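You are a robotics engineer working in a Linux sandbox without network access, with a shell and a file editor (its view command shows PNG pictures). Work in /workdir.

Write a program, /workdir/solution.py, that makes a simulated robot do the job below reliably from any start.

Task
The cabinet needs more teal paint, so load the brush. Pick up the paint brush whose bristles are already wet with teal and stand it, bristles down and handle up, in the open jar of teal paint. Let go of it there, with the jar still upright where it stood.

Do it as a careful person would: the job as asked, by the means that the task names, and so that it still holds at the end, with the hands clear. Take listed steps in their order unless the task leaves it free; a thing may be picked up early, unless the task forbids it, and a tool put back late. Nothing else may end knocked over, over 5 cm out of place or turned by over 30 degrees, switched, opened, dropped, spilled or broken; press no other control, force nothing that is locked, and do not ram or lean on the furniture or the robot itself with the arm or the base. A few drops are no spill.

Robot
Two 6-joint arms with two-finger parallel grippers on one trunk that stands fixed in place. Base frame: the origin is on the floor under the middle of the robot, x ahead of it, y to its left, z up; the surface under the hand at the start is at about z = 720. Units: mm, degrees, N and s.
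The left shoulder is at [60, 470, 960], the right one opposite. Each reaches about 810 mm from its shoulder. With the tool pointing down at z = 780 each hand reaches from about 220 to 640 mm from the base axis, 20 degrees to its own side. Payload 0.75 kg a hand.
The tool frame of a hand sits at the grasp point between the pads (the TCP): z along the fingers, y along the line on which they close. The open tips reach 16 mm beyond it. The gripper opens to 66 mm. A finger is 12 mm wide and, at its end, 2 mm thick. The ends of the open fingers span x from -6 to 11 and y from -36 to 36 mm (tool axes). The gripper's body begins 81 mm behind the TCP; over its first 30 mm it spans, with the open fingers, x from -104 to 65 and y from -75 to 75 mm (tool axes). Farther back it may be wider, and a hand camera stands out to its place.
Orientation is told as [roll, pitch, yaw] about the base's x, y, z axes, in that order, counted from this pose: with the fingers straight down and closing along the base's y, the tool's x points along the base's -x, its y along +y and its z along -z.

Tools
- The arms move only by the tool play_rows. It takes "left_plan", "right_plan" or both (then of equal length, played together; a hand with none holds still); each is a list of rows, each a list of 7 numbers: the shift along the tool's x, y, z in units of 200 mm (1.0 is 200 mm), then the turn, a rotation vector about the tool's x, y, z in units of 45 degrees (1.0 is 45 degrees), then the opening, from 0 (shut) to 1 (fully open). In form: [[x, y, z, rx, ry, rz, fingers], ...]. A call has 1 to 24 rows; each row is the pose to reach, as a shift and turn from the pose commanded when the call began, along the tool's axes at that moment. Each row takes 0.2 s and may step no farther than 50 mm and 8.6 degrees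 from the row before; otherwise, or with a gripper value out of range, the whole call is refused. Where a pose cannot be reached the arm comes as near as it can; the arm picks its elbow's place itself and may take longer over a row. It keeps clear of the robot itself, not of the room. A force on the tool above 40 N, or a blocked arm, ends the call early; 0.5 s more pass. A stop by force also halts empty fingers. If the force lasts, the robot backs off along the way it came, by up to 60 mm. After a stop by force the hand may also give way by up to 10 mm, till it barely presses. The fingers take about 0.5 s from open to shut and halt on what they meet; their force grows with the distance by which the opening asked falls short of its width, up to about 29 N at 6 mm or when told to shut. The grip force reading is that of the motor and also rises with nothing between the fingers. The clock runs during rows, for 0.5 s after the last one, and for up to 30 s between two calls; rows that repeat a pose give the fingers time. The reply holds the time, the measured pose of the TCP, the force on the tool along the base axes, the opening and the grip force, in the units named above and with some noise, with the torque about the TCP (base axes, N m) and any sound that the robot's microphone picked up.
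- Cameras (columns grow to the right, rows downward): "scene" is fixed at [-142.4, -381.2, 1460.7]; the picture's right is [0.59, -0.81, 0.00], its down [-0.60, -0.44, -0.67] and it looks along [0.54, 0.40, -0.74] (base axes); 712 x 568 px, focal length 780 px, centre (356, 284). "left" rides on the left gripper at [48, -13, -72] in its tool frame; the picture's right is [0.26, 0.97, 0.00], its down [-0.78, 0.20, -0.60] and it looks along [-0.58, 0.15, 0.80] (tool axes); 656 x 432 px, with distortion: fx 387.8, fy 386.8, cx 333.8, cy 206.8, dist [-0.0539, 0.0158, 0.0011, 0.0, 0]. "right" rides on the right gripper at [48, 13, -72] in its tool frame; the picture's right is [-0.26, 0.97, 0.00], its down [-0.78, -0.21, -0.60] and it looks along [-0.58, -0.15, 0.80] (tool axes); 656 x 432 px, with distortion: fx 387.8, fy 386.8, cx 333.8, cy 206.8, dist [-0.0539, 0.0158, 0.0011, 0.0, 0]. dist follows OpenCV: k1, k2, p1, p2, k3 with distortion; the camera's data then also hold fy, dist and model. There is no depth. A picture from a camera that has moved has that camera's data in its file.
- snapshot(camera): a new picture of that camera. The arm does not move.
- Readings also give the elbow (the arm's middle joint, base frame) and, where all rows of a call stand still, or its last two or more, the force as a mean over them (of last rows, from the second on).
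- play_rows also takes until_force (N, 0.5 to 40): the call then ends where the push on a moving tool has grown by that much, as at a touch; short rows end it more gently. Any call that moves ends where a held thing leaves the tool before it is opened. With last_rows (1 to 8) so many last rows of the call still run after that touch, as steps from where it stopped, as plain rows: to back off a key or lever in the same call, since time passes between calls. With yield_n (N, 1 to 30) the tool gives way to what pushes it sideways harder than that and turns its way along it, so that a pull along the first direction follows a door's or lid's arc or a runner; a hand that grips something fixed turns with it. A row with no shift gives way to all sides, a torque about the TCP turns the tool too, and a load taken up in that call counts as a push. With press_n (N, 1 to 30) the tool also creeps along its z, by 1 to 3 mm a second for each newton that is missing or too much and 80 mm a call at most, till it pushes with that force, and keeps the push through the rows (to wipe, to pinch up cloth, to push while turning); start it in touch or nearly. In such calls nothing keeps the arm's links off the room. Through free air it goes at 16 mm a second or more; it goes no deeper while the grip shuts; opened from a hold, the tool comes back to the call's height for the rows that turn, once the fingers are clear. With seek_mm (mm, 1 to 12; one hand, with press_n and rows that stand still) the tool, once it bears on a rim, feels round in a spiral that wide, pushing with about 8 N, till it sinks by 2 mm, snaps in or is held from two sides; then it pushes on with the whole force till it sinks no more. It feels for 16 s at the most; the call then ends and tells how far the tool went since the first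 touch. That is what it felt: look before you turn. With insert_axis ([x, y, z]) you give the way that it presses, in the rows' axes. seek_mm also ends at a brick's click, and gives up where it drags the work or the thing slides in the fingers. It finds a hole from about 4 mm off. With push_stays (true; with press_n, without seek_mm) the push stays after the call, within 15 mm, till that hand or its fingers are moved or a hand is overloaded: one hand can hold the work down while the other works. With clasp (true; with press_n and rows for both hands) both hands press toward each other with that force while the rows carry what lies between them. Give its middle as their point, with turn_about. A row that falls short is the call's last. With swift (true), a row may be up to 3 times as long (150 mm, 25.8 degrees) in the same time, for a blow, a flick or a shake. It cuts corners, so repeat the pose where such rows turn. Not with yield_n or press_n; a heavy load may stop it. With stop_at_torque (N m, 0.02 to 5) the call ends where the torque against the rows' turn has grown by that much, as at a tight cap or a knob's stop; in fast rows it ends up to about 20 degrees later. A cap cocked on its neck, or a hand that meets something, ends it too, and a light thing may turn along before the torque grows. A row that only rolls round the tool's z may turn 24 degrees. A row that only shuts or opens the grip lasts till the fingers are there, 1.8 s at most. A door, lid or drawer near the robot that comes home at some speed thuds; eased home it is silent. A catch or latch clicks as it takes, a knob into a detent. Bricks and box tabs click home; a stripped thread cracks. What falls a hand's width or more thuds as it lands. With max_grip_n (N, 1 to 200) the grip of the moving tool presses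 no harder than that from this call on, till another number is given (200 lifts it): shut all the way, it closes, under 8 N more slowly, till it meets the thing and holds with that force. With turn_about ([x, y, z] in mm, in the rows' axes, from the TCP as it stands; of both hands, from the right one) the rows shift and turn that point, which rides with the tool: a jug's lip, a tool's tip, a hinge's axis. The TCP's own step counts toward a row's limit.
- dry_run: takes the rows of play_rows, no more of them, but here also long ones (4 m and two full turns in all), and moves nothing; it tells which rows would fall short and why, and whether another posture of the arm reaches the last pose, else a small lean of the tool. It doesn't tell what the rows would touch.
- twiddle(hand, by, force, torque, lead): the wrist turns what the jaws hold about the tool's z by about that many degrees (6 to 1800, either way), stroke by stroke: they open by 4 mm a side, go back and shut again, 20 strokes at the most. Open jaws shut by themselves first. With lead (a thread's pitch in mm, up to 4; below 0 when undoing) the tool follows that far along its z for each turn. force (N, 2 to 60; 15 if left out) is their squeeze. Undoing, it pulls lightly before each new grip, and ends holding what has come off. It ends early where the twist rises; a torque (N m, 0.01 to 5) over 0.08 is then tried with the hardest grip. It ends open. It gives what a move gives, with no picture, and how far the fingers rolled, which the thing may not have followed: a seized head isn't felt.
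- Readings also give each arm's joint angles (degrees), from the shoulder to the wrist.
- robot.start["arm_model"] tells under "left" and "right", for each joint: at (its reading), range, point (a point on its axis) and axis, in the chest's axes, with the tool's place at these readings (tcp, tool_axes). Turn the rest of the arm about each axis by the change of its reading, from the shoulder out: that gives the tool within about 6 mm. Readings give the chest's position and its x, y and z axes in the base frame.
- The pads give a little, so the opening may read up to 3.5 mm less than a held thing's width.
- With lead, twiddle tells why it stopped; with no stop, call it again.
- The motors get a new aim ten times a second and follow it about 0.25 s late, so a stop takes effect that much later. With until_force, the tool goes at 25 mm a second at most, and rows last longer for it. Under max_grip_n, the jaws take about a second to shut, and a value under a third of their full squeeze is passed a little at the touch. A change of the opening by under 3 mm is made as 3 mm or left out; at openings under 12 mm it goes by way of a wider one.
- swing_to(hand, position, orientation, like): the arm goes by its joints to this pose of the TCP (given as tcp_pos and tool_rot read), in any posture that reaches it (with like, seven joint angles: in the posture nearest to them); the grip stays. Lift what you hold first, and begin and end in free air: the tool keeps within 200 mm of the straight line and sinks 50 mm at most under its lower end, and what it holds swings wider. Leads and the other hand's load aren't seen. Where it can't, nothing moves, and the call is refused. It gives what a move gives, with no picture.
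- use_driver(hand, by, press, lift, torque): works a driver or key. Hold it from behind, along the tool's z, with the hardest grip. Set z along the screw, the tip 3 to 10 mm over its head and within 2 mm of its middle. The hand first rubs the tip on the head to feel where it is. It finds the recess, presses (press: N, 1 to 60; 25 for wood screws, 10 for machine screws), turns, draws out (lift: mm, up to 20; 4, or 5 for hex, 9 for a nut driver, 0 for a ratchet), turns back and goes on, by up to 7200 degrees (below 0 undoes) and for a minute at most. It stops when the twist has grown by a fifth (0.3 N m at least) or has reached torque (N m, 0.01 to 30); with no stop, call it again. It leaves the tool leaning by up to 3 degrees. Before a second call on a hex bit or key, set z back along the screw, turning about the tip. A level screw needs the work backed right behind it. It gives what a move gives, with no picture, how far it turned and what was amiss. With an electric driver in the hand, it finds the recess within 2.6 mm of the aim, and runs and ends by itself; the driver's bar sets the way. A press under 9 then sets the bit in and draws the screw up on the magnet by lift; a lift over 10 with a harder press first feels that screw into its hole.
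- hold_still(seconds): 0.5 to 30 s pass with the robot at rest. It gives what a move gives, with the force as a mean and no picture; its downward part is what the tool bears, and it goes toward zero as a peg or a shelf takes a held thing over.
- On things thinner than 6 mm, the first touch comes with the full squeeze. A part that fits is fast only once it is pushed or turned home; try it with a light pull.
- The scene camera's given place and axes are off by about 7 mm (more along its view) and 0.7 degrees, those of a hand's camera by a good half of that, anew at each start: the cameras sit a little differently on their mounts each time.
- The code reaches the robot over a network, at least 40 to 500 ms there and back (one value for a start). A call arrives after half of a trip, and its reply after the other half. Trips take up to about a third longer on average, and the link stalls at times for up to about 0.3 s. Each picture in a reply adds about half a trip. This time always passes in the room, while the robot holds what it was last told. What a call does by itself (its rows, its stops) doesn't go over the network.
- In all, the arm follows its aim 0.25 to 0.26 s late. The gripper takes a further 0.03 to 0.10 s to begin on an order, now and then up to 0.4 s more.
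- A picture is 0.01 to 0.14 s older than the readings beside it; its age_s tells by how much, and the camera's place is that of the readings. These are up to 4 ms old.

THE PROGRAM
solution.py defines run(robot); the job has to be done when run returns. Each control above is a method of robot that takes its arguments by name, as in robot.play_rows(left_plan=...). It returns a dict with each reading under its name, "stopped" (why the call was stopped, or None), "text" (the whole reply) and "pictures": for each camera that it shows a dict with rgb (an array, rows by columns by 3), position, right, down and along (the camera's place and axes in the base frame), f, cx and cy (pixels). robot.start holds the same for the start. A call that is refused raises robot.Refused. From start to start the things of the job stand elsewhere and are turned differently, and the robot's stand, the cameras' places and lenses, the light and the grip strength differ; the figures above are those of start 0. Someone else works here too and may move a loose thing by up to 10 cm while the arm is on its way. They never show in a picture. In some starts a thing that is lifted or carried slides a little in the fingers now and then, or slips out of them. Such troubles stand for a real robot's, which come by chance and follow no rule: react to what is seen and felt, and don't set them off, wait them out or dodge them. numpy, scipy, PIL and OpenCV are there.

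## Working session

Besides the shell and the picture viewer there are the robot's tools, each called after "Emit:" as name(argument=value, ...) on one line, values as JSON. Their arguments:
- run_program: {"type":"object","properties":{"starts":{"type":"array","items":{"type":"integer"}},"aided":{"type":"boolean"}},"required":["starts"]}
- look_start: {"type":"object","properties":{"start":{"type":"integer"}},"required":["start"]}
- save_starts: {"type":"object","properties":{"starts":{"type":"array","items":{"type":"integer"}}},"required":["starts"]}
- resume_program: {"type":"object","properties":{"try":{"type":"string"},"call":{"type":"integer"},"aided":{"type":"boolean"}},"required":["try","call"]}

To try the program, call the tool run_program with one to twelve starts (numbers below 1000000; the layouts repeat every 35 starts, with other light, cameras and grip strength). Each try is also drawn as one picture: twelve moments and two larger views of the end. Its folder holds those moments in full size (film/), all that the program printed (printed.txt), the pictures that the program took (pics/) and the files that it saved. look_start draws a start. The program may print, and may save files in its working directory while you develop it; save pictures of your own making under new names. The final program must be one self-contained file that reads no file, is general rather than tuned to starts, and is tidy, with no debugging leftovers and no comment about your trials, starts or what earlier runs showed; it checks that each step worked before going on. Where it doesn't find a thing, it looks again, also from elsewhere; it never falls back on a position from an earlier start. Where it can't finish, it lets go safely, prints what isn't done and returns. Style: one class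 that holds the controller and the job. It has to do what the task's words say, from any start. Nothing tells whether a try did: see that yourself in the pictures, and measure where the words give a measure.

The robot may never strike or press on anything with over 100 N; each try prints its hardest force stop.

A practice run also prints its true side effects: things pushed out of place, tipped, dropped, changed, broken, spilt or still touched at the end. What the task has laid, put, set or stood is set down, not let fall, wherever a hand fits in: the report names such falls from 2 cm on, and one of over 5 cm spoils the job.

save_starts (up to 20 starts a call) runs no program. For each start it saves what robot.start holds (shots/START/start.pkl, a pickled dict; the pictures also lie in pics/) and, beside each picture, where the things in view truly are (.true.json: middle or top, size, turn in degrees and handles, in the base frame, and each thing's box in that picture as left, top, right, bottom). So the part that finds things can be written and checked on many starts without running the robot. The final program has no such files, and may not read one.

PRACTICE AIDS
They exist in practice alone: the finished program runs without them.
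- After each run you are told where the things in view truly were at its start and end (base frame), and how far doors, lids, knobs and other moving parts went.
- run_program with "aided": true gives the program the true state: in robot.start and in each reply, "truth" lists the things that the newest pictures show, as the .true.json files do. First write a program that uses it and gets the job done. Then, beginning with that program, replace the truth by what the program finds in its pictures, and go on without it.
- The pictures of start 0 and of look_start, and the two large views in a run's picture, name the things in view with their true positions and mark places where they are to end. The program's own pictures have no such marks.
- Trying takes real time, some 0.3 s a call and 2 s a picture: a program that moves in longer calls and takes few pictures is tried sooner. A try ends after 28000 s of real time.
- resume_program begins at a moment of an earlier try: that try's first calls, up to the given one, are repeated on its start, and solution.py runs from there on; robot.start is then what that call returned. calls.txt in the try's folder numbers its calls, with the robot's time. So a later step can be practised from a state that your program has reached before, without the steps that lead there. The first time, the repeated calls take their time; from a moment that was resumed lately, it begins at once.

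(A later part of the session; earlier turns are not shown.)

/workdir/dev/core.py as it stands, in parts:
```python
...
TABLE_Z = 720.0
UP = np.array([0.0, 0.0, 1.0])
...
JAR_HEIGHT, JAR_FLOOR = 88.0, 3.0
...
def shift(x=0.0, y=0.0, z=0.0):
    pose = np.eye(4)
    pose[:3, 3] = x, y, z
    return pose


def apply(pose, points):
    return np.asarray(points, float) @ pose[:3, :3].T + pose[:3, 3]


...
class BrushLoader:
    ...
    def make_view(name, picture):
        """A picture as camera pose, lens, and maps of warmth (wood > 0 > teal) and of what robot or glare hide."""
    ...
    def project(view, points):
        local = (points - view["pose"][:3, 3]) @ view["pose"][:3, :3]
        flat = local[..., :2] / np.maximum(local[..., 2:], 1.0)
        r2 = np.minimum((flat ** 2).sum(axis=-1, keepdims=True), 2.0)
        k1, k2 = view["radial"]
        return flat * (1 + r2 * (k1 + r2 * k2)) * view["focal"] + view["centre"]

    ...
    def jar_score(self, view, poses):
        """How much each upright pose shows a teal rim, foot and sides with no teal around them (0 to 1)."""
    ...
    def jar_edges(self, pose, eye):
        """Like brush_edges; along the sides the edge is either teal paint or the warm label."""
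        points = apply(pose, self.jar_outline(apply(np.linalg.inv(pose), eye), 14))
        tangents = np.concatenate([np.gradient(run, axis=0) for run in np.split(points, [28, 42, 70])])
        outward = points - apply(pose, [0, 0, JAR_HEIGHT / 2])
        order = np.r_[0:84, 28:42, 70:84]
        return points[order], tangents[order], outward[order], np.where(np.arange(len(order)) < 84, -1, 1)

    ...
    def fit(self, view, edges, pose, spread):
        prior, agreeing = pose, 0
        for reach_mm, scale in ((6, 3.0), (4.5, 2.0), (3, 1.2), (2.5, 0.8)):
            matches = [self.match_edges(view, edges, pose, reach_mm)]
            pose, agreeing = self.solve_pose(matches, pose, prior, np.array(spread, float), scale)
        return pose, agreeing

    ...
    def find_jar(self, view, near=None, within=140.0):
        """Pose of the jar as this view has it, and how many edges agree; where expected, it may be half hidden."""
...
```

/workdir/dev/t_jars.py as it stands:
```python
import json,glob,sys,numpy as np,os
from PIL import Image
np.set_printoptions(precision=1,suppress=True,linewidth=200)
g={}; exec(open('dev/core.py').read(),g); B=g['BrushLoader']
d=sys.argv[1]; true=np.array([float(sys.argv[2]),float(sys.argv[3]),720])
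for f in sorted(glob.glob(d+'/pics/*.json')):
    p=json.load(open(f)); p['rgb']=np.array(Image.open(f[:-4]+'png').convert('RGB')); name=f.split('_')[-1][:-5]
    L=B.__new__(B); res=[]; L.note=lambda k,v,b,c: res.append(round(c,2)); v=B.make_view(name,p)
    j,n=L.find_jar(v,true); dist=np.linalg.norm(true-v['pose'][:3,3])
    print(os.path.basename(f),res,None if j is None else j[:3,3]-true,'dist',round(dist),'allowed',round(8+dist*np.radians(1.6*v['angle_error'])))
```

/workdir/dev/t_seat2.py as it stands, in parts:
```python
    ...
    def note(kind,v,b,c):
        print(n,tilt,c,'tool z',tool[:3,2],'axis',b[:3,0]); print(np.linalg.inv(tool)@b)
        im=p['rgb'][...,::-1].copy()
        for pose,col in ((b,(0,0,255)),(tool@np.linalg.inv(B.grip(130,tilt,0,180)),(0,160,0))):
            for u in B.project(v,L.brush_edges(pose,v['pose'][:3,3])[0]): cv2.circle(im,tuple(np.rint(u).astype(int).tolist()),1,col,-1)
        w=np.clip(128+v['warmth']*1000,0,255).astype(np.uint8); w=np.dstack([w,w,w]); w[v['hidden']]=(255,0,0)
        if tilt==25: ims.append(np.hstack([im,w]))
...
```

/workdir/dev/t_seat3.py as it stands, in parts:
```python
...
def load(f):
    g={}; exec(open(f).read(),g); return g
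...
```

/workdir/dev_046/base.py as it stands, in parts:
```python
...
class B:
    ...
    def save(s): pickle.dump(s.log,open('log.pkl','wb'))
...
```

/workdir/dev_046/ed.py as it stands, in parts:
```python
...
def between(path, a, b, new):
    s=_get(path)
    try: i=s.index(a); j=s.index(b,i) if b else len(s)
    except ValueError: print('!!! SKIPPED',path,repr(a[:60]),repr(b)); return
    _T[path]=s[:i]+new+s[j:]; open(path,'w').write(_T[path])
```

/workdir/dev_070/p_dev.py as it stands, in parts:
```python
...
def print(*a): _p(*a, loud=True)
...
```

```bash
cd /workdir && cat dev/p_job.py
```

```text
    # ------------------------------------------------------------------ finding the things

    def take_in(self, view):
        """Fill in whichever of jar and brush is still missing from this view."""
        self.table_views = self.table_views[-3:] + [view]
        if self.jar is None:
            jar, _ = self.find_jar(view)
            self.jar = None if jar is None else np.r_[jar[:2, 3], TABLE_Z]
        if self.brush is None:
            brush = self.find_lying_brush(view)
            if brush is not None:
                self.brush, self.stood = self.on_table(brush), None
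        return self.jar is not None and self.brush is not None

    def overviews(self, places):
        """Views of the table: the scene, the same with the arms out of its way, then each (hand, x, y) from above."""
        yield self.look("scene")
        self.park_both()
        yield self.look("scene")
        for hand, x, y in places:
            parked = self.spheres(OTHER[hand], self.parking_pose(OTHER[hand]))
            for bearing, slope in itertools.product((0, 45, -45), (15, 35)):
                pose = self.watching_pose(np.array([x, y, TABLE_Z]), bearing, slope, 400)
                if self.fits(hand, [pose], parked):
                    self.park(OTHER[hand])
                    self.travel(hand, pose)
                    yield self.look(hand)
                    break

    def survey(self):
        """Find jar and brush anew; only if no view shows the wet tips may they lie under the base plate."""
        self.jar = self.brush = None
        self.table_views, views = [], []
        places = [(hand, x, side * y) for x in (340, 500, 240) for y in (100, -100, 290)
                  for hand, side in (("right", -1), ("left", 1))]
        for view in self.overviews(places):
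            views.append(view)
            if self.take_in(view):
                return
        if self.jar is None:
            raise Setback("the jar was not found")
        for view in views:
            brush = self.find_tucked_brush(view)
            if brush is not None:
                self.brush, self.stood, self.table_views = self.on_table(brush), None, [view]
                return
        raise Setback("the wet brush was not found")

    def sight_jar(self, camera):
        """A new view, its pose corrected so that the jar stands at its known place; None if the jar is not in it.

        Its "nudge" is how far the jar has gone since this camera's last look from the same place.
        Where a hand's camera has the jar elsewhere, the steadier scene camera decides whether it has moved.
        """
        view = self.look(camera)
        eye, before, seen = self.jar_sights.get(camera, (np.zeros((4, 4)), None, 0))
        agreeing = 0
        if np.linalg.norm(eye - view["pose"]) < 8.0:
            jar, agreeing = self.fit(view, self.jar_edges, before, (3, 3, 0.5, 0.1, 0.1, 0.01))
            self.note("jarrefit", view, jar, agreeing)
        if agreeing < max(30, 0.6 * seen):
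            jar, seen = self.find_jar(view, self.jar)
            if jar is None:
                return None
            before = jar
        nudge = (jar - before)[:2, 3]
        self.jar_sights[camera] = view["pose"], shift(*nudge) @ before, seen
        if not (self.agrees(view, jar, self.jar) or (camera != "scene" and self.sight_jar("scene"))):
            self.jar, self.jar_sights = np.r_[jar[:2, 3], TABLE_Z], {}
            raise Setback("the jar is not where it was seen before")
        return dict(view, pose=shift(*self.jar) @ np.linalg.inv(jar) @ view["pose"], nudge=nudge)

    # ------------------------------------------------------------------ taking and laying down the brush

    def choose_pick(self):
        """Plan the pick; if none suits, look around the brush for free spots, and at last allow old grasps again."""
        plan = self.plan_pick()
        if plan:
            return plan
        x, y, _ = apply(self.brush, [NECK, 0, 0])
        hand = "left" if y > 0 else "right"
        for view in self.overviews([(hand, x + dx, y + dy) for dx in (50, 140) for dy in (0, -130, 130)]):
            self.table_views.append(view)
            plan = self.plan_pick()
            if plan:
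                return plan
        self.tried_grasps = []
        plan = self.plan_pick()
        if not plan:
            raise Setback("neither hand can take the brush where it lies")
        return plan

    def still_suits(self, hand, grip, brush):
        """Whether the planned grasp also serves for the brush as the hand's camera has it."""
        change = twist_between(self.brush, brush)
        if np.linalg.norm(change[:2]) > 50 or abs(change[5]) > 15 or self.joint_room(hand, brush @ grip) < 1:
            return False
        planned, found = (self.gap_to_plate(self.spheres(hand, pose @ grip)) for pose in (self.brush, brush))
        return found > min(12.0, planned - 3)

    def line_up(self):
        """Plan the grasp and confirm it from the hand's camera; plans anew if the brush lies elsewhere."""
        for _ in range(4):
            hand, grip, outlook, way = self.choose_pick()
            self.note("plan", hand, grip, way)
            self.tried_grasps.append((hand, self.brush @ grip))
            self.park(OTHER[hand])
            self.travel(hand, outlook)
            view = self.look(hand)
            seen = self.find_tucked_brush(view, apply(self.brush, [NECK, 0, 0]))
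            if seen is None:
                seen = self.find_lying_brush(view, apply(self.brush, [BRISTLE_END, 0, 0]))
            if seen is None:
                raise Setback("the brush is no longer where it was seen")
            self.table_views.append(view)
            if self.still_suits(hand, grip, self.on_table(seen)):
                self.sight_jar("scene")
                self.lie = ON_EDGE if abs(seen[2, 1]) > 0.7 else FLAT
                return hand, grip, way, self.levelled(seen)
            print("The brush does not lie where the grasp was planned.")
            self.brush = self.on_table(seen)
        raise Setback("no planned grasp suits the brush as the hands see it")

    def close_look(self, hand, expected):
        """The brush's pose from close by, where the picture shows only a part of it."""
        view = self.look(hand)
        neck, yaw = apply(expected, [NECK, 0, 0]), heading(expected[:3, 0])
        steps = np.arange(-21, 22, 3.0)
        poses = np.array([self.lying(neck + [dx, dy, dz], yaw + turned)
                          for dx, dy, dz, turned in itertools.product(steps, steps, (-8, 0, 8), (-4, 0, 4))])
        seen = self.confirm_lying_brush(view, poses @ self.lie, 0.2, 28)
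        if seen is None:
            raise Setback("the brush is not under the hand")
        return self.levelled(seen)

    def descend(self, hand, grip, brush, opening):
        """Come down in stages, correcting by sight, until the fingertips rest."""
        above = self.raised(hand, self.on_table(brush) @ grip, (self.on_table(brush) @ grip)[2, 3] + 75)
        self.move(hand, self.leg(hand, self.pose(hand), above, None, 0.0) or self.line(self.pose(hand), above))
        before = self.close_look(hand, brush)
        self.settle(hand, shift(z=30) @ before @ grip)
        brush = self.close_look(hand, before)
        self.brush = self.on_table(brush)
        self.note("grasp", hand, brush, grip)
        if np.linalg.norm(apply(brush - before, [NECK, 0, 0])[:2]) > 14:
            raise Setback("the brush has been moved under the hand")
        if abs(brush[2, 3] - BRUSH_AXIS_Z) > 22:
            raise Setback("the brush does not lie on the table")
        self.fingers[hand] = min(1.0, opening / FULL_OPENING)
        self.settle(hand, shift(z=16) @ brush @ grip)
        self.touch_down(hand, brush @ grip, 8.0)

    def slide(self, hand, grip, brush, target):
        """Press the fingertips lightly on the brush's head and draw it along the table."""
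        self.descend(hand, grip, brush, 30.0)
        start = self.pose(hand)
        path = self.line(start, shift(z=(start - target)[2, 3]) @ target, 10.0)
        self.follow(hand, path, press_n=4, insert_axis=(-UP @ start[:3, :3]).tolist())
        self.withdraw(hand)

    def grasp(self, hand, grip, brush):
        """Set the fingertips on the table to both sides of the brush, and close."""
        station = apply(grip, FINGER_CORNERS.mean(axis=0))[0]
        half_width = np.interp(station, BRUSH_STATIONS, BRUSH_HALF_WIDTHS)
        width = 2 * (half_width if self.lie is FLAT else BRUSH_HALF_THICKNESS)
        self.descend(hand, grip, brush, width + 30)
        for _ in range(3):    # fingertips that press on the table catch on it as they close
            if self.state[hand + "_force"][2] > 4:
                self.ease_off(hand, -1.5 * UP)
        self.set_fingers(hand, 0.0, 4)
        if self.state["stopped"]:
            self.set_fingers(hand, 0.0, 4)
        self.note("shut", hand, None, width)
        if not width - 7 < self.opening(hand) < width + 9:
            raise Setback("the fingers did not close on the brush's handle")
        self.holder = hand
        self.seat = self.in_hand = np.linalg.inv(grip) @ self.lie
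        self.tried_bearings = []

    def check_grip(self, hand, scene):
        """Look from the holding hand whether the brush has swung down, rolled or slid between the fingers.

        The handle alone does not tell where the brush points, so a new seat needs the tips within the picture,
        and the scene's view must not show the brush where it was.
        """
        view, tool = self.look(hand), self.pose(hand)

        def score(seats, asides):
            return np.max([self.brush_score(view, tool @ shift(y=aside) @ seats) for aside in asides], axis=0)

        roll = turn(0, 90 if self.opening(hand) < LEAST_NECK_WIDTH else 0)
        swings = np.array([PADS @ turn(1, swing) for swing in range(0, 360, 6)])
        swings = swings[(tool @ swings)[:, 2, 0] > (tool @ self.seat)[2, 0] - 0.2]
        slides = [shift(-station, 0, sag) @ roll for station in range(110, 211, 10) for sag in range(-24, 25, 6)]
        seats = (swings[:, None] @ np.array(slides)).reshape(-1, 4, 4)
        in_place = np.linalg.norm(seats[:, :3, 3] - self.seat[:3, 3], axis=1) < 40
        tip_rows = self.project(view, (tool @ seats)[:, :3, 3])[:, 1]
        scores = score(seats, (-4, 0, 4)) * (in_place | ((tip_rows > 0) & (tip_rows < len(view["warmth"]))))
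        unrolled = np.abs(seats[:, :3, 1] @ self.seat[:3, 1]) > 0.7
        as_before = score(seats[in_place & unrolled], range(-10, 11, 2)).max(initial=0)
        self.note("seat", view, tool @ seats[scores.argmax()], (as_before, scores.max(), self.opening(hand)))
        if scores.max() > max(0.2, 1.7 * as_before):
            if not (scene and unrolled.any() and self.seek_held_brush(scene, tool @ self.seat, 0.0) is not None):
                print("The brush has turned in the fingers.")
                self.seat = seats[scores.argmax()]
        self.in_hand = self.seat

    def release(self, hand):
        self.holder = None
        self.set_fingers(hand, self.opening(hand) + 4)
        self.set_fingers(hand, self.opening(hand) + 25)

    def lay_down(self, hand, target):
        """Lower the hand with the brush until the fingertips rest on the table, and let go."""
        self.move(hand, self.line(self.pose(hand), shift(z=15) @ target))
        self.touch_down(hand, target, 20.0)
        self.release(hand)
        self.withdraw(hand)

    def put_back(self, hand):
        """Lay the held brush down where it lay, or on a free spot nearby."""
        self.park(OTHER[hand])
        as_flat = min((self.seat @ turn(0, roll) for roll in range(0, 360, 90)),
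                      key=lambda seat: seat[2, 2] - 2 * abs(seat[1, 1]))
        spots = [self.brush, *itertools.islice(self.free_spots(), 30)]
        for slant, spot in itertools.product(range(0, 91, 15), spots):
            way = self.way_down(hand, np.linalg.inv(as_flat), spot, slant)
            if way and self.can_reach(hand, way[0], self.pose(hand)):
                self.travel(hand, way[0])
                self.move(hand, self.lines(way[:-1]))
                self.lay_down(hand, way[-1])
                return
        raise Setback("there is no place to lay the brush down")

    def withdraw(self, hand):
        """Take an empty hand up out of the things on the table, and open it."""
        if self.opening(hand) < 30:
            self.set_fingers(hand, 40.0)
        self.rise(hand, CARRY_Z - 40)
        self.set_fingers(hand, FULL_OPENING)

    def pick_up(self):
        """Leave the brush held at carrying height; if it lies awkwardly, move it to a better spot first."""
        for _ in range(3):
            hand, grip, way, seen = self.line_up()
            if self.only_slides(grip):
                print("Sliding the brush to where it can be taken.")
                self.slide(hand, grip, seen, way[-1])
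            else:
                self.grasp(hand, grip, seen)
                lifted = way[-1][2, 3] > TABLE_Z + 100
                drift = self.pose(hand) @ np.linalg.inv(shift(z=-22) @ way[0])
                poses = [self.pose(hand)] + [drift @ pose for pose in way[:2]] + (way[2:] if lifted else way[2:-1])
                self.move(hand, self.lines(poses))
                if lifted:
                    return
                print("Moving the brush to where it can be taken by its neck.")
                self.lay_down(hand, way[-1])
            self.brush = way[-1] @ np.linalg.inv(grip)
        raise Setback("the brush could not be brought to a good spot")

    # ------------------------------------------------------------------ standing the brush in the jar

    def seek_held_brush(self, view, expected, lowest):
        """The held brush's pose as one view has it, allowing for slip in the fingers; None if not seen."""
        pivot, steps = shift(x=NECK), np.arange(-48, 49, 6.0)
        turns = [expected @ pivot @ turn(1, pitch) @ turn(2, yaw) @ np.linalg.inv(pivot)
                 for pitch in range(-48, 49, 6) for yaw in (-6, 0, 6)]
        moves = np.array([shift(*(right * view["pose"][:3, 0] + down * view["pose"][:3, 1]))
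                          for right in steps for down in steps])
        poses = (moves[:, None] @ np.array(turns)[None]).reshape(-1, 4, 4)

        def score(view, poses):
            likeness = (poses[:, :3, 0] @ expected[:3, 0]) ** 0.5
            return self.brush_score(view, poses, lowest) * likeness

        pose, best = self.best_pose(score, view, poses)
        self.note("held", view, pose, best)
        if best < 0.3:
            return None
        pose, agreeing = self.fit(view, partial(self.brush_edges, lowest=lowest), pose, (15, 15, 15, 5, 15, 8))
        self.note("heldfit", view, pose, agreeing)
        return pose if agreeing >= 20 else None

    def fit_held_brush(self, seeds, expected, spread, lowest):
        """The pose that suits all views, starting from a guess for each, and how many edges agree with it."""
        edges, centre = partial(self.brush_edges, lowest=lowest), shift(x=NECK)
        matches = [self.match_edges(view, edges, seed, 6.0) for view, seed in seeds]
        pose, agreeing = seeds[0][1], 0
        for scale, reach_mm in ((12.0, None), (4.0, 4.5), (2.0, 3.0), (1.2, 3.0), (1.0, None)):
            pose, agreeing = self.solve_pose(matches, pose, expected, np.array(spread, float), scale, centre)
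            if reach_mm:
                matches = [self.match_edges(view, edges, pose, reach_mm) for view, _ in seeds]
        self.note("joint", [view for view, _ in seeds], pose, (agreeing, twist_between(expected @ centre, pose @ centre)))
        return pose, agreeing

    def measure_brush(self, hand, views, spread, lowest=0.0):
        """Renew the brush's pose in the hand: where it was expected, unless the views show it better elsewhere."""
        expected, views = self.pose(hand) @ self.in_hand, [view for view in views if view]
        if all(view["name"] == "scene" for view in views):
            raise Setback("the watching hand does not see the jar")
        pose, agreeing = self.fit_held_brush([(view, expected) for view in views], expected, spread, lowest)
        seeds = [(view, self.seek_held_brush(view, expected, lowest)) for view in views]
        seeds = [(view, seed) for view, seed in seeds if seed is not None]
        if seeds:
            loose = np.maximum(spread, SLIP_SPREAD)
            slid, _ = self.fit_held_brush(seeds, expected, loose, lowest)
            slid, count = self.fit_held_brush([(view, slid) for view in views], expected, loose, lowest)
            if count > 1.15 * agreeing:
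                pose, agreeing = slid, count
        if not seeds or agreeing < 30:
            raise Setback("the held brush is not seen")
        self.in_hand = np.linalg.inv(self.pose(hand)) @ pose
        return pose

    def hover(self, hand):
        """Carry the brush over the jar and measure from two sides how it sits in the hand."""
        watcher = OTHER[hand]
        self.park(watcher)
        self.check_grip(hand, self.sight_jar("scene"))
        bearings = sorted(self.bearings(hand, self.in_hand, self.pose(hand)),
                          key=lambda option: any(abs(wrap(option[1] - tried)) < 20 for tried in self.tried_bearings))
        plan = self.plan_insertion(hand, self.in_hand, self.pose(hand), bearings)
        if plan is None or len(self.tried_bearings) >= BEARINGS_PER_GRIP:
            self.put_back(hand)
            raise Setback("the hand cannot bring the brush into the jar with this grip")
        bearing, lookouts = plan
        self.tried_bearings.append(bearing)
        over_jar = self.insertion_poses(bearing, self.in_hand)[0]
        self.travel(hand, over_jar, max(CARRY_Z - 20, over_jar[2, 3] - 15))
        views = []
        for lookout in lookouts:
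            self.travel(watcher, lookout)
            views.append(self.sight_jar(watcher))
        views.append(self.sight_jar("scene"))
        if sum(view is not None for view in views) < 2:
            raise Setback("the jar is not seen from two sides")
        self.measure_brush(hand, views, ARM_SPREAD)
        swing = wrap(heading(self.in_hand[[2, 0], 0]) - heading(self.seat[[2, 0], 0]))
        if abs(swing) > 15:
            self.seat = PADS @ turn(1, swing) @ np.linalg.inv(PADS) @ self.seat
            raise Setback("the brush has swung in the fingers")
        return bearing

    def steer(self, hand, target, lowest, tolerance, step=12.0):
        """Move and look until the brush's head is at `target`; tells whether it met the jar on the way."""
        head = np.array([[0, 0, 0], [FERRULE_END, 0, 0]])
        for _ in range(4):
            self.settle(hand, target @ np.linalg.inv(self.in_hand), apply(self.in_hand, head.mean(axis=0)),
                        tolerance * 0.6, step)
            view = self.sight_jar(OTHER[hand])
            pose = self.measure_brush(hand, [view, self.sight_jar("scene")], SWAY_SPREAD, lowest)
            miss = np.linalg.norm((apply(pose, head) - apply(target, head)) * [1, 1, 0.6], axis=1).max()
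            self.note("stage", hand, pose, (lowest, miss, view["nudge"]))
            if lowest >= FERRULE_END and np.linalg.norm(view["nudge"]) > 1.2 and miss < 15:
                return True
            if miss < tolerance:
                break
        if miss > 9:
            raise Setback("the brush does not go where it is steered")
        return False

    def lower_in(self, hand, bearing):
        """Lower the brush into the jar in stages, looking after each, down to the floor, leaning towards the rim."""
        self.steer(hand, self.standing(bearing, HOVER_HEIGHT - 14), 0.0, 7.0)
        self.steer(hand, self.standing(bearing, MOUTH_HEIGHT), PAINT_END + 2, 6.0)
        rest = self.standing(bearing, 0, gap=0.0)
        if (self.steer(hand, self.standing(bearing, 28, gap=8.0), FERRULE_END, 5.0)
                or self.steer(hand, self.standing(bearing, 20, gap=0.0), FERRULE_END, 2.5, 4.0)):
            brush = self.pose(hand) @ self.in_hand
            rest = brush @ shift(x=rest[2, 3] - brush[2, 3])
        self.note("peek", hand, None, "at rim")
        self.touch_down(hand, shift(z=4) @ rest @ np.linalg.inv(self.in_hand), 0.0)
        self.note("peek", hand, None, "down")

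    def let_go(self, hand):
        """Open, draw back and see how the brush has settled; gives the watching hand's view of it."""
        self.stood = self.pose(hand) @ self.in_hand
        self.release(hand)
        self.note("peek", hand, None, "released")
        self.move(hand, self.line(self.pose(hand), self.pose(hand) @ shift(z=-RETREAT), 12.0))
        self.set_fingers(hand, FULL_OPENING)
        view = self.sight_jar(OTHER[hand])
        self.locate_in_jar([view, self.sight_jar("scene")])
        return view

    def well_apart(self, eye, other):
        """Whether two cameras see the jar from clearly different sides."""
        centre = self.jar + 140 * UP
        return unit(eye - centre) @ unit(other - centre) < np.cos(np.radians(38))

    def locate_in_jar(self, views):
        """Renew the standing brush's pose; tells whether two sides show its handle rising out of the upright jar."""
        leaning = itertools.product(range(0, 360, 4), (0, 8), range(0, 46, 3), (-6, 0, 6))
        poses = np.array([self.standing(*way) for way in leaning])
        sights = [(view["pose"][:3, 3], self.brush_score(view, poses, SHOULDER_END)) for view in views if view]
        scores = np.zeros(len(poses))
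        for (eye, first), (other, second) in itertools.combinations(sights, 2):
            if self.well_apart(eye, other):
                scores = np.maximum(scores, np.minimum(first, second))
        self.note("stands", [view for view in views if view], poses[scores.argmax()], scores.max())
        if scores.max() < 0.65:
            return False
        self.stood = poses[scores.argmax()]
        return True

    def inspect_jar(self, views):
        """Clear the hands and tell whether the brush stands in the jar; in doubt, look from more sides."""
        self.park_both()
        views = views + [self.sight_jar("scene")]
        eyes = [view["pose"][:3, 3] for view in views if view]
        for hand in HANDS * 2:
            if self.locate_in_jar(views):
                return True
            obstacles, parked = self.in_the_way(hand), self.spheres(OTHER[hand], self.pose(OTHER[hand]))
            for _, _, lookout in self.lookouts(hand, obstacles, parked):
                eye = apply(lookout, CAMERA_IN_TOOL)
                if (all(self.well_apart(eye, other) for other in eyes)
                        and self.route(hand, self.pose(hand), lookout, obstacles)):
                    self.travel(hand, lookout)
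                    views.append(self.sight_jar(hand))
                    eyes.append(eye)
                    self.park(hand)
                    break
        return self.locate_in_jar(views)

    # ------------------------------------------------------------------ the job

    def attempt(self):
        """Do whatever is left of the job."""
        for hand in HANDS:
            self.bend_elbow(hand)
        if self.stood is not None and self.jar is not None and self.inspect_jar([]):
            return
        if self.holder is None:
            self.survey()
            self.pick_up()
        hand = self.holder
        self.lower_in(hand, self.hover(hand))
        if not self.inspect_jar([self.let_go(hand)]):
            raise Setback("the brush is not seen standing in the jar")

    def recover(self):
        """Bring the arms up into free air after a setback."""
        for hand in HANDS:
            if hand == self.holder:
                self.rise(hand, CARRY_Z)
            else:
                self.withdraw(hand)
        if self.holder is None:
            self.park_both()

    def give_up(self):
        if self.holder:
            self.put_back(self.holder)
        self.park_both()

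    @staticmethod
    def succeeds(step):
        try:
            step()
        except Setback as setback:
            print(f"Setback: {setback}.")
            return False
        return True

    def run(self):
        for _ in range(ATTEMPTS):
            if self.succeeds(self.attempt):
                print("Done: the brush stands in the jar.")
                self.note("peek", "left", None, "end")
                return
            self.succeeds(self.recover)
        self.succeeds(self.give_up)
        print("Not done: the brush is not seen standing in the jar.")


def run(robot):
    BrushLoader(robot).run()
```

```bash
cd /workdir && sh dev/build.sh >/dev/null 2>&1; cp final_e.py solution.py; python3 dev/t_jars.py runs/076_start11306 394 -77 | head -40; cat runs/076_start11306/printed.txt | head -30; cat dev/build.sh
```

```text
000_left.json [0.35, 29] None dist 549 allowed 69
000_right.json [0.82, 81] [  6.1 -30.9   2.9] dist 432 allowed 56
000_scene.json [0.61, 55] [-28.2   1.3 -35. ] dist 775 allowed 23
001_scene.json [0.61, 56] [-28.2   1.3 -35. ] dist 775 allowed 23
006_right.json [0.01] None dist 209 allowed 31
007_scene.json [0.6, 55] [-28.1   1.3 -34.8] dist 775 allowed 23
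014_scene.json [0.61, 58] [-28.7   1.3 -35.8] dist 775 allowed 23
018_right.json [0.0] None dist 206 allowed 31
019_scene.json [0.62, 55] [-28.1   1.3 -34.8] dist 775 allowed 23
026_scene.json [0.61, 56] [-28.6   1.3 -35.6] dist 775 allowed 23
030_right.json [0.0] None dist 206 allowed 31
031_scene.json [0.61, 53] [-28.2   1.3 -34.8] dist 775 allowed 23
038_scene.json [0.61, 57] [-28.7   1.3 -35.8] dist 775 allowed 23
042_right.json [0.0] None dist 202 allowed 31
043_scene.json [0.61, 54] [-28.1   1.3 -34.7] dist 775 allowed 23
050_scene.json [0.61, 56] [-28.7   1.3 -35.8] dist 775 allowed 23
053_left.json [0.04] None dist 347 allowed 47
054_scene.json [0.61, 56] [-28.4   1.4 -35.4] dist 775 allowed 23
060_scene.json [0.61, 56] [-28.7   1.4 -35.8] dist 775 allowed 23
063_left.json [0.07] None dist 351 allowed 47
064_scene.json [0.61, 57] [-28.6   1.3 -35.6] dist 775 allowed 23
070_scene.json [0.61, 57] [-28.5   1.3 -35.5] dist 775 allowed 23
073_left.json [0.06] None dist 347 allowed 47
074_scene.json [0.61, 56] [-28.8   1.3 -35.9] dist 775 allowed 23
080_scene.json [0.61, 57] [-28.7   1.3 -35.8] dist 775 allowed 23
083_left.json [0.06] None dist 350 allowed 47
084_scene.json [0.61, 56] [-28.6   1.3 -35.6] dist 775 allowed 23
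089_scene.json [0.61, 58] [-28.7   1.3 -35.8] dist 775 allowed 23
092_left.json [0.06] None dist 350 allowed 47
093_scene.json [0.61, 56] [-28.8   1.4 -35.9] dist 775 allowed 23
098_scene.json [0.61, 58] [-28.8   1.3 -35.9] dist 775 allowed 23
101_left.json [0.06] None dist 352 allowed 47
102_scene.json [0.61, 57] [-28.7   1.3 -35.7] dist 775 allowed 23
107_scene.json [0.61, 56] [-28.8   1.4 -35.9] dist 775 allowed 23
109_left.json [0.07] None dist 352 allowed 47
110_scene.json [0.61, 57] [-28.6   1.2 -35.5] dist 775 allowed 23
115_scene.json [0.61, 56] [-28.8   1.3 -35.9] dist 775 allowed 23
117_left.json [0.07] None dist 349 allowed 47
118_scene.json [0.61, 56] [-28.4   1.4 -35.3] dist 775 allowed 23
123_scene.json [0.61, 57] [-28.8   1.3 -36. ] dist 775 allowed 23
Setback: the jar is not where it was seen before.
Setback: the jar is not where it was seen before.
Setback: the jar is not where it was seen before.
Setback: the jar is not where it was seen before.
Setback: the jar is not where it was seen before.
Setback: the jar is not where it was seen before.
Setback: the jar is not where it was seen before.
Setback: the jar is not where it was seen before.
Setback: the jar is not where it was seen before.
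Setback: the jar is not where it was seen before.
Setback: the jar is not where it was seen before.
Setback: the jar is not where it was seen before.
Setback: the jar is not where it was seen before.
Setback: the jar is not where it was seen before.
Not done: the brush is not seen standing in the jar.
cd /workdir; cat dev/p_head.py dev/p_arm.py dev/p_vision.py dev/p_plan.py dev/p_job.py > dev/core.py
if [ "$1" = final ]; then grep -v 'self\.note(' dev/core.py > solution.py; else cat dev/core.py dev/p_dev.py > solution.py; fi
```

```bash
cd /workdir && cat > dev/t_jar1.py <<'E'
import json,sys,numpy as np,cv2
from PIL import Image
np.set_printoptions(precision=1,suppress=True,linewidth=200)
g={}; exec(open('dev/core.py').read(),g); B=g['BrushLoader']
f=sys.argv[1]; true=np.array([float(sys.argv[2]),float(sys.argv[3]),720])
p=json.load(open(f)); p['rgb']=np.array(Image.open(f[:-4]+'png').convert('RGB')); name=f.split('_')[-1][:-5]
L=B.__new__(B); log=[]; L.note=lambda k,v,b,c: log.append((k,b,c)); v=B.make_view(name,p)
K=6
img=cv2.resize(p['rgb'],None,fx=K,fy=K,interpolation=cv2.INTER_CUBIC)
def draw(pose,col):
    pts=L.jar_edges(pose,v['pose'][:3,3])[0]
    for q in L.project(v,pts): cv2.circle(img,tuple(int(round((a+0.5)*K)) for a in q),2,col,-1)
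for near,col in ((None,(255,0,0)),(true,(255,255,0))):
    log.clear(); j,n=L.find_jar(v,near)
    for k,b,c in log: print(near,k,b[:3,3]-true,round(c,2))
    if j is not None: draw(j,col)
T=g['shift'](*true); draw(T,(255,0,255))
print('true score',L.jar_score(v,T[None]))
pose,n=L.fit(v,L.jar_edges,T,(30,30,9,.7,.7,.01)); print('fit from true',pose[:3,3]-true,n); draw(pose,(0,255,0))
c=(L.project(v,true+[0,0,44])*K).astype(int)
y0=max(0,c[1]-500); x0=max(0,c[0]-500)
Image.fromarray(img[y0:y0+1000,x0:x0+1000]).save('/tmp/j.png')
E
python3 dev/t_jar1.py runs/076_start11306/pics/001_scene.json 394 -77
```

```text
None jar [-10.   -1.  -10.8] 0.57
None jarfit [-1.  -1.1 -1.2] 61
[394. -77. 720.] jar [-20.    1.  -21.6] 0.61
[394. -77. 720.] jarfit [-28.2   1.3 -35. ] 56
true score [0.5]
fit from true [ 0.  -1.1  0.5] 62
```

View /tmp/j.png

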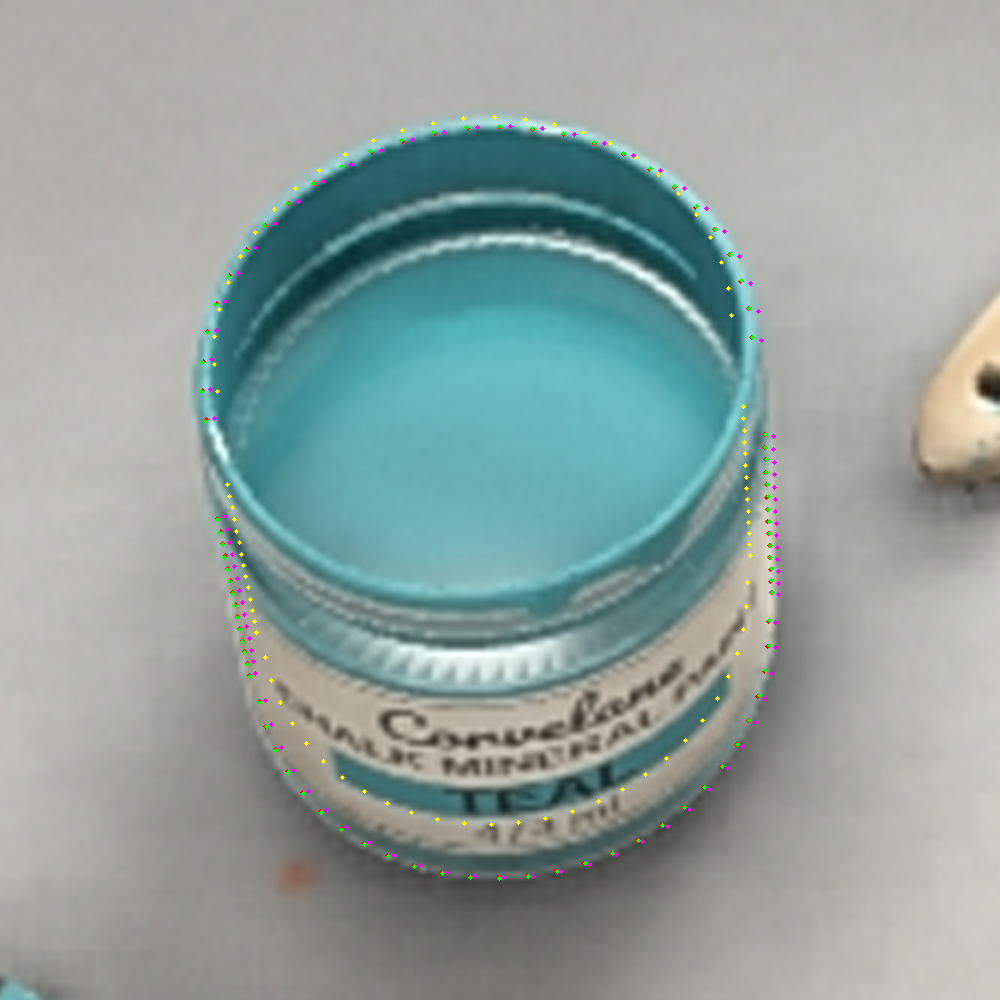

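```bash
cd /workdir && ls dev | tr '\n' ' '; ls shots | wc -l; ls runs | wc -l; nproc; cat dev/ed.py; ls shots/$(ls shots | head -1)/pics; cat runs/076_start11666/printed.txt; ls runs/076_start11666; cat dev/ends.py
```

```text
base.py build.sh core.py core_c.py e1.py e10.py e2.py e3.py e4.py e5.py e6.py e7.py e8.py e9.py ed.py edge.py ends.py geo.py gl.py lint.py m0.png m1.png m2.png m3.png mc.pkl mc.py mc2.py mk_seats.py mont.py nud.py o.png ov.py p_arm.py p_dev.py p_head.py p_job.py p_plan.py p_vision.py pm.py reg.py reg2.py seats.pkl setup50.py setup90.py setup_edge.py slips.py sum.sh t4.py t_cover.py t_edge.py t_fp.py t_free.py t_jar1.py t_jars.py t_lo.py t_moved.py t_pb.py t_plan.py t_reach.py t_ref.py t_rim.py t_seat.py t_seat2.py t_seat3.py t_seat4.py t_st.py t_start.py t_tuck.py t_vis.py tmp.py tr.py w.py x_lift.py x_probe.py x_rel.py x_res.py x_shut.py 77
289
2
H,A,V,P,J=['dev/p_%s.py'%n for n in ('head','arm','vision','plan','job')]
_T={}
def _get(p):
    if p not in _T: _T[p]=open(p).read()
    return _T[p]
def sub(path, old, new):
    s=_get(path)
    if s.count(old)!=1: print('!!! SKIPPED',path,repr(old[:70]),s.count(old)); return
    _T[path]=s.replace(old,new); open(path,'w').write(_T[path])
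def between(path, a, b, new):
    s=_get(path)
    try: i=s.index(a); j=s.index(b,i) if b else len(s)
    except ValueError: print('!!! SKIPPED',path,repr(a[:60]),repr(b)); return
    _T[path]=s[:i]+new+s[j:]; open(path,'w').write(_T[path])
000_left.json
000_left.png
000_left.true.json
000_right.json
000_right.png
000_right.true.json
000_scene.json
000_scene.png
000_scene.true.json
Done: the brush stands in the jar.
calls.txt
film
film.png
pics
printed.txt
solution.py
import sys,glob
from PIL import Image, ImageDraw
ds=sorted(glob.glob(f'runs/{sys.argv[1]}_*'))
o=Image.new('RGB',(4*330,((len(ds)+3)//4)*264))
for i,d in enumerate(ds):
    m=Image.open(sorted(glob.glob(d+'/film/*.png'))[-1]).convert('RGB').resize((330,264)); ImageDraw.Draw(m).text((4,4),d.split('start')[1],fill='yellow')
    o.paste(m,((i%4)*330,(i//4)*264))
o.save('/tmp/ends.png')
```

```bash
cd /workdir && python3 dev/ends.py 076
```

```text
(no output)
```

View /tmp/ends.png

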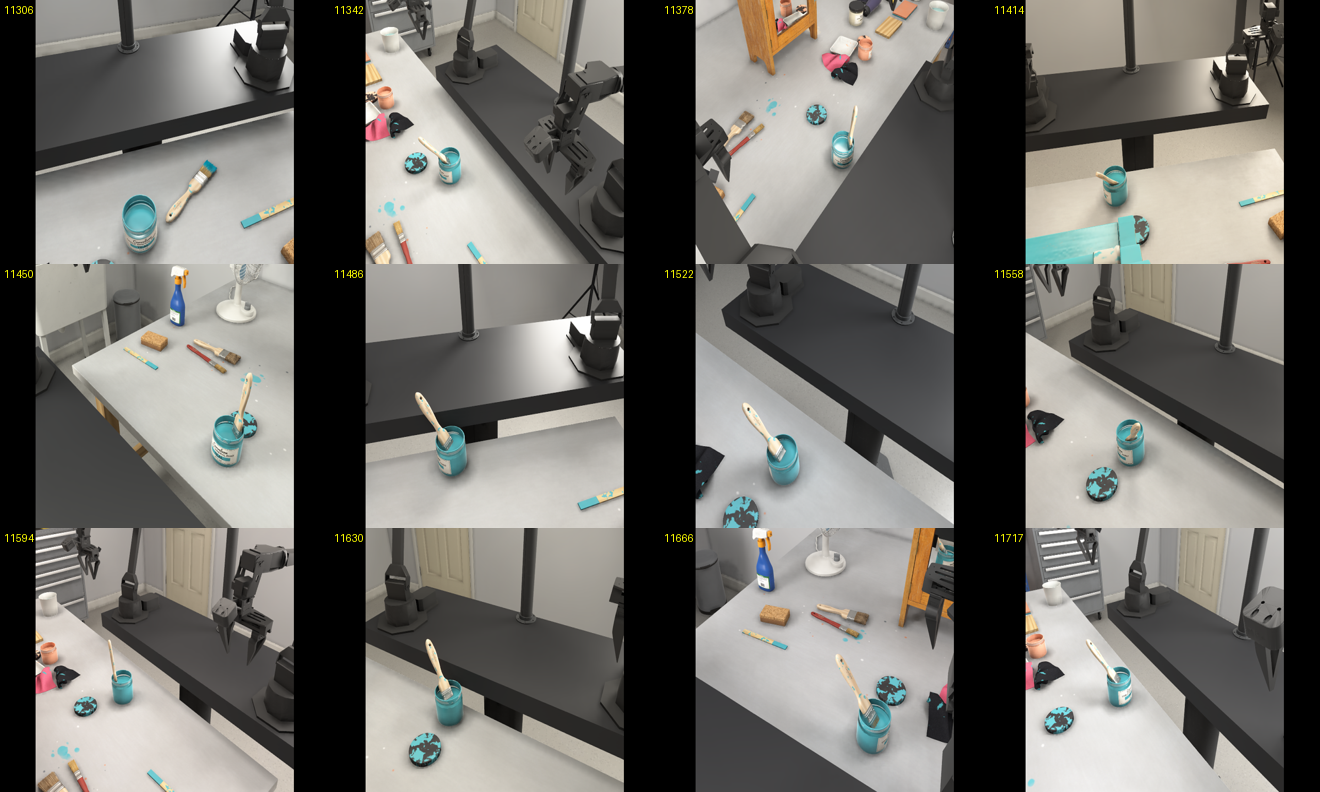

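```bash
cd /workdir && cp dev/core.py dev/core_e.py && python3 - <<'E'
exec(open('dev/ed.py').read())
between(V,'''        height, tilt = view["height_error"], view["angle_error"]
        pose, agreeing = self.fit(view, self.jar_edges''','''    def warm_spots''','''        pose, agreeing = self.fit_jar(view, pose)
        self.note("jarfit", view, pose, agreeing)
        return (pose, agreeing) if agreeing >= 36 else (None, 0)

    def fit_jar(self, view, pose):
        """Fit from several distances along the line of sight, as the label's teal stripe can pass for the foot."""
        height, tilt = view["height_error"], view["angle_error"]
        sight = apply(pose, JAR_HEIGHT * UP) - view["pose"][:3, 3]
        seeds = [shift(*sight * (TABLE_Z + level - pose[2, 3]) / min(sight[2], -100.0)) @ pose
                 for level in (-1.2 * height, 0.0, 1.2 * height)]
        fits = [self.fit(view, self.jar_edges, seed, (30, 30, height, tilt, tilt, 0.01)) for seed in [pose] + seeds]
        return max(fits, key=lambda fit: fit[1] - ((fit[0][2, 3] - TABLE_Z) / height) ** 2)

''')
E
sh dev/build.sh; cp final_e.py solution.py; python3 dev/t_jar1.py runs/076_start11306/pics/001_scene.json 394 -77
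python3 - <<'E'
import json,glob
d={}
for f in sorted(glob.glob('shots/*/pics/000_scene.true.json')):
    s=int(f.split('/')[1]); t=json.load(open(f))
    if not d: print(json.dumps(t)[:900])
    d[s]=t
print(sorted(d))
E
```

```text
None jar [-10.   -1.  -10.8] 0.57
None jarfit [ 1.  -1.1  2.1] 63
[394. -77. 720.] jar [-20.    1.  -21.6] 0.61
[394. -77. 720.] jarfit [ 1.  -1.1  2.1] 63
true score [0.5]
fit from true [ 0.  -1.1  0.5] 62
{"time_s": 0.0, "things": [{"name": "wet paint brush", "centre": [369.0, -6.0, 727.0], "size": [228.0, 43.0, 14.0], "yaw": 30.0, "tilt": 0, "foot_top_z": [719.0, 734.0], "box": [342, 239, 387, 384]}, {"name": "teal paint jar", "centre": [306.0, -229.0, 764.0], "size": [90.0, 90.0, 88.0], "yaw": 160.0, "tilt": 0, "foot_top_z": [720.0, 808.0], "box": [452, 357, 548, 474]}, {"name": "used stir stick", "centre": [440.0, 193.0, 722.0], "size": [200.0, 18.0, 4.0], "yaw": -85.0, "tilt": 0, "foot_top_z": [720.0, 724.0], "box": [214, 185, 339, 244]}, {"name": "teal paint jar lid", "centre": [475.0, -312.0, 727.0], "size": [94.0, 94.0, 14.0], "yaw": -90.0, "tilt": 0, "foot_top_z": [720.0, 734.0], "box": [586, 333, 674, 406]}, {"name": "sanding block", "centre": [550.0, 223.0, 735.0], "size": [110.0, 62.0, 30.0], "yaw": -75.0, "tilt": 0, "foot_top_z": [720.0, 750.0], "box": [264, 131, 349, 186]}, {
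[0, 1, 2, 3, 4, 5, 6, 7, 8, 9, 10, 11, 12, 13, 14, 15, 16, 17, 18, 19, 20, 21, 22, 23, 24, 25, 26, 27, 28, 29, 30, 31, 32, 33, 34, 3826, 5005, 5006, 5008, 5013, 5015, 5016, 5017, 5020, 5024, 5025, 5026, 5028, 5029, 5031, 5034, 5035, 5037, 5040, 5051, 5055, 5059, 5060, 5061, 5063, 5069, 5072, 5075, 5086, 5090, 5094, 5107, 5121, 5125, 5129, 5142, 5156, 5164, 5191, 5199, 5226, 8188]
```

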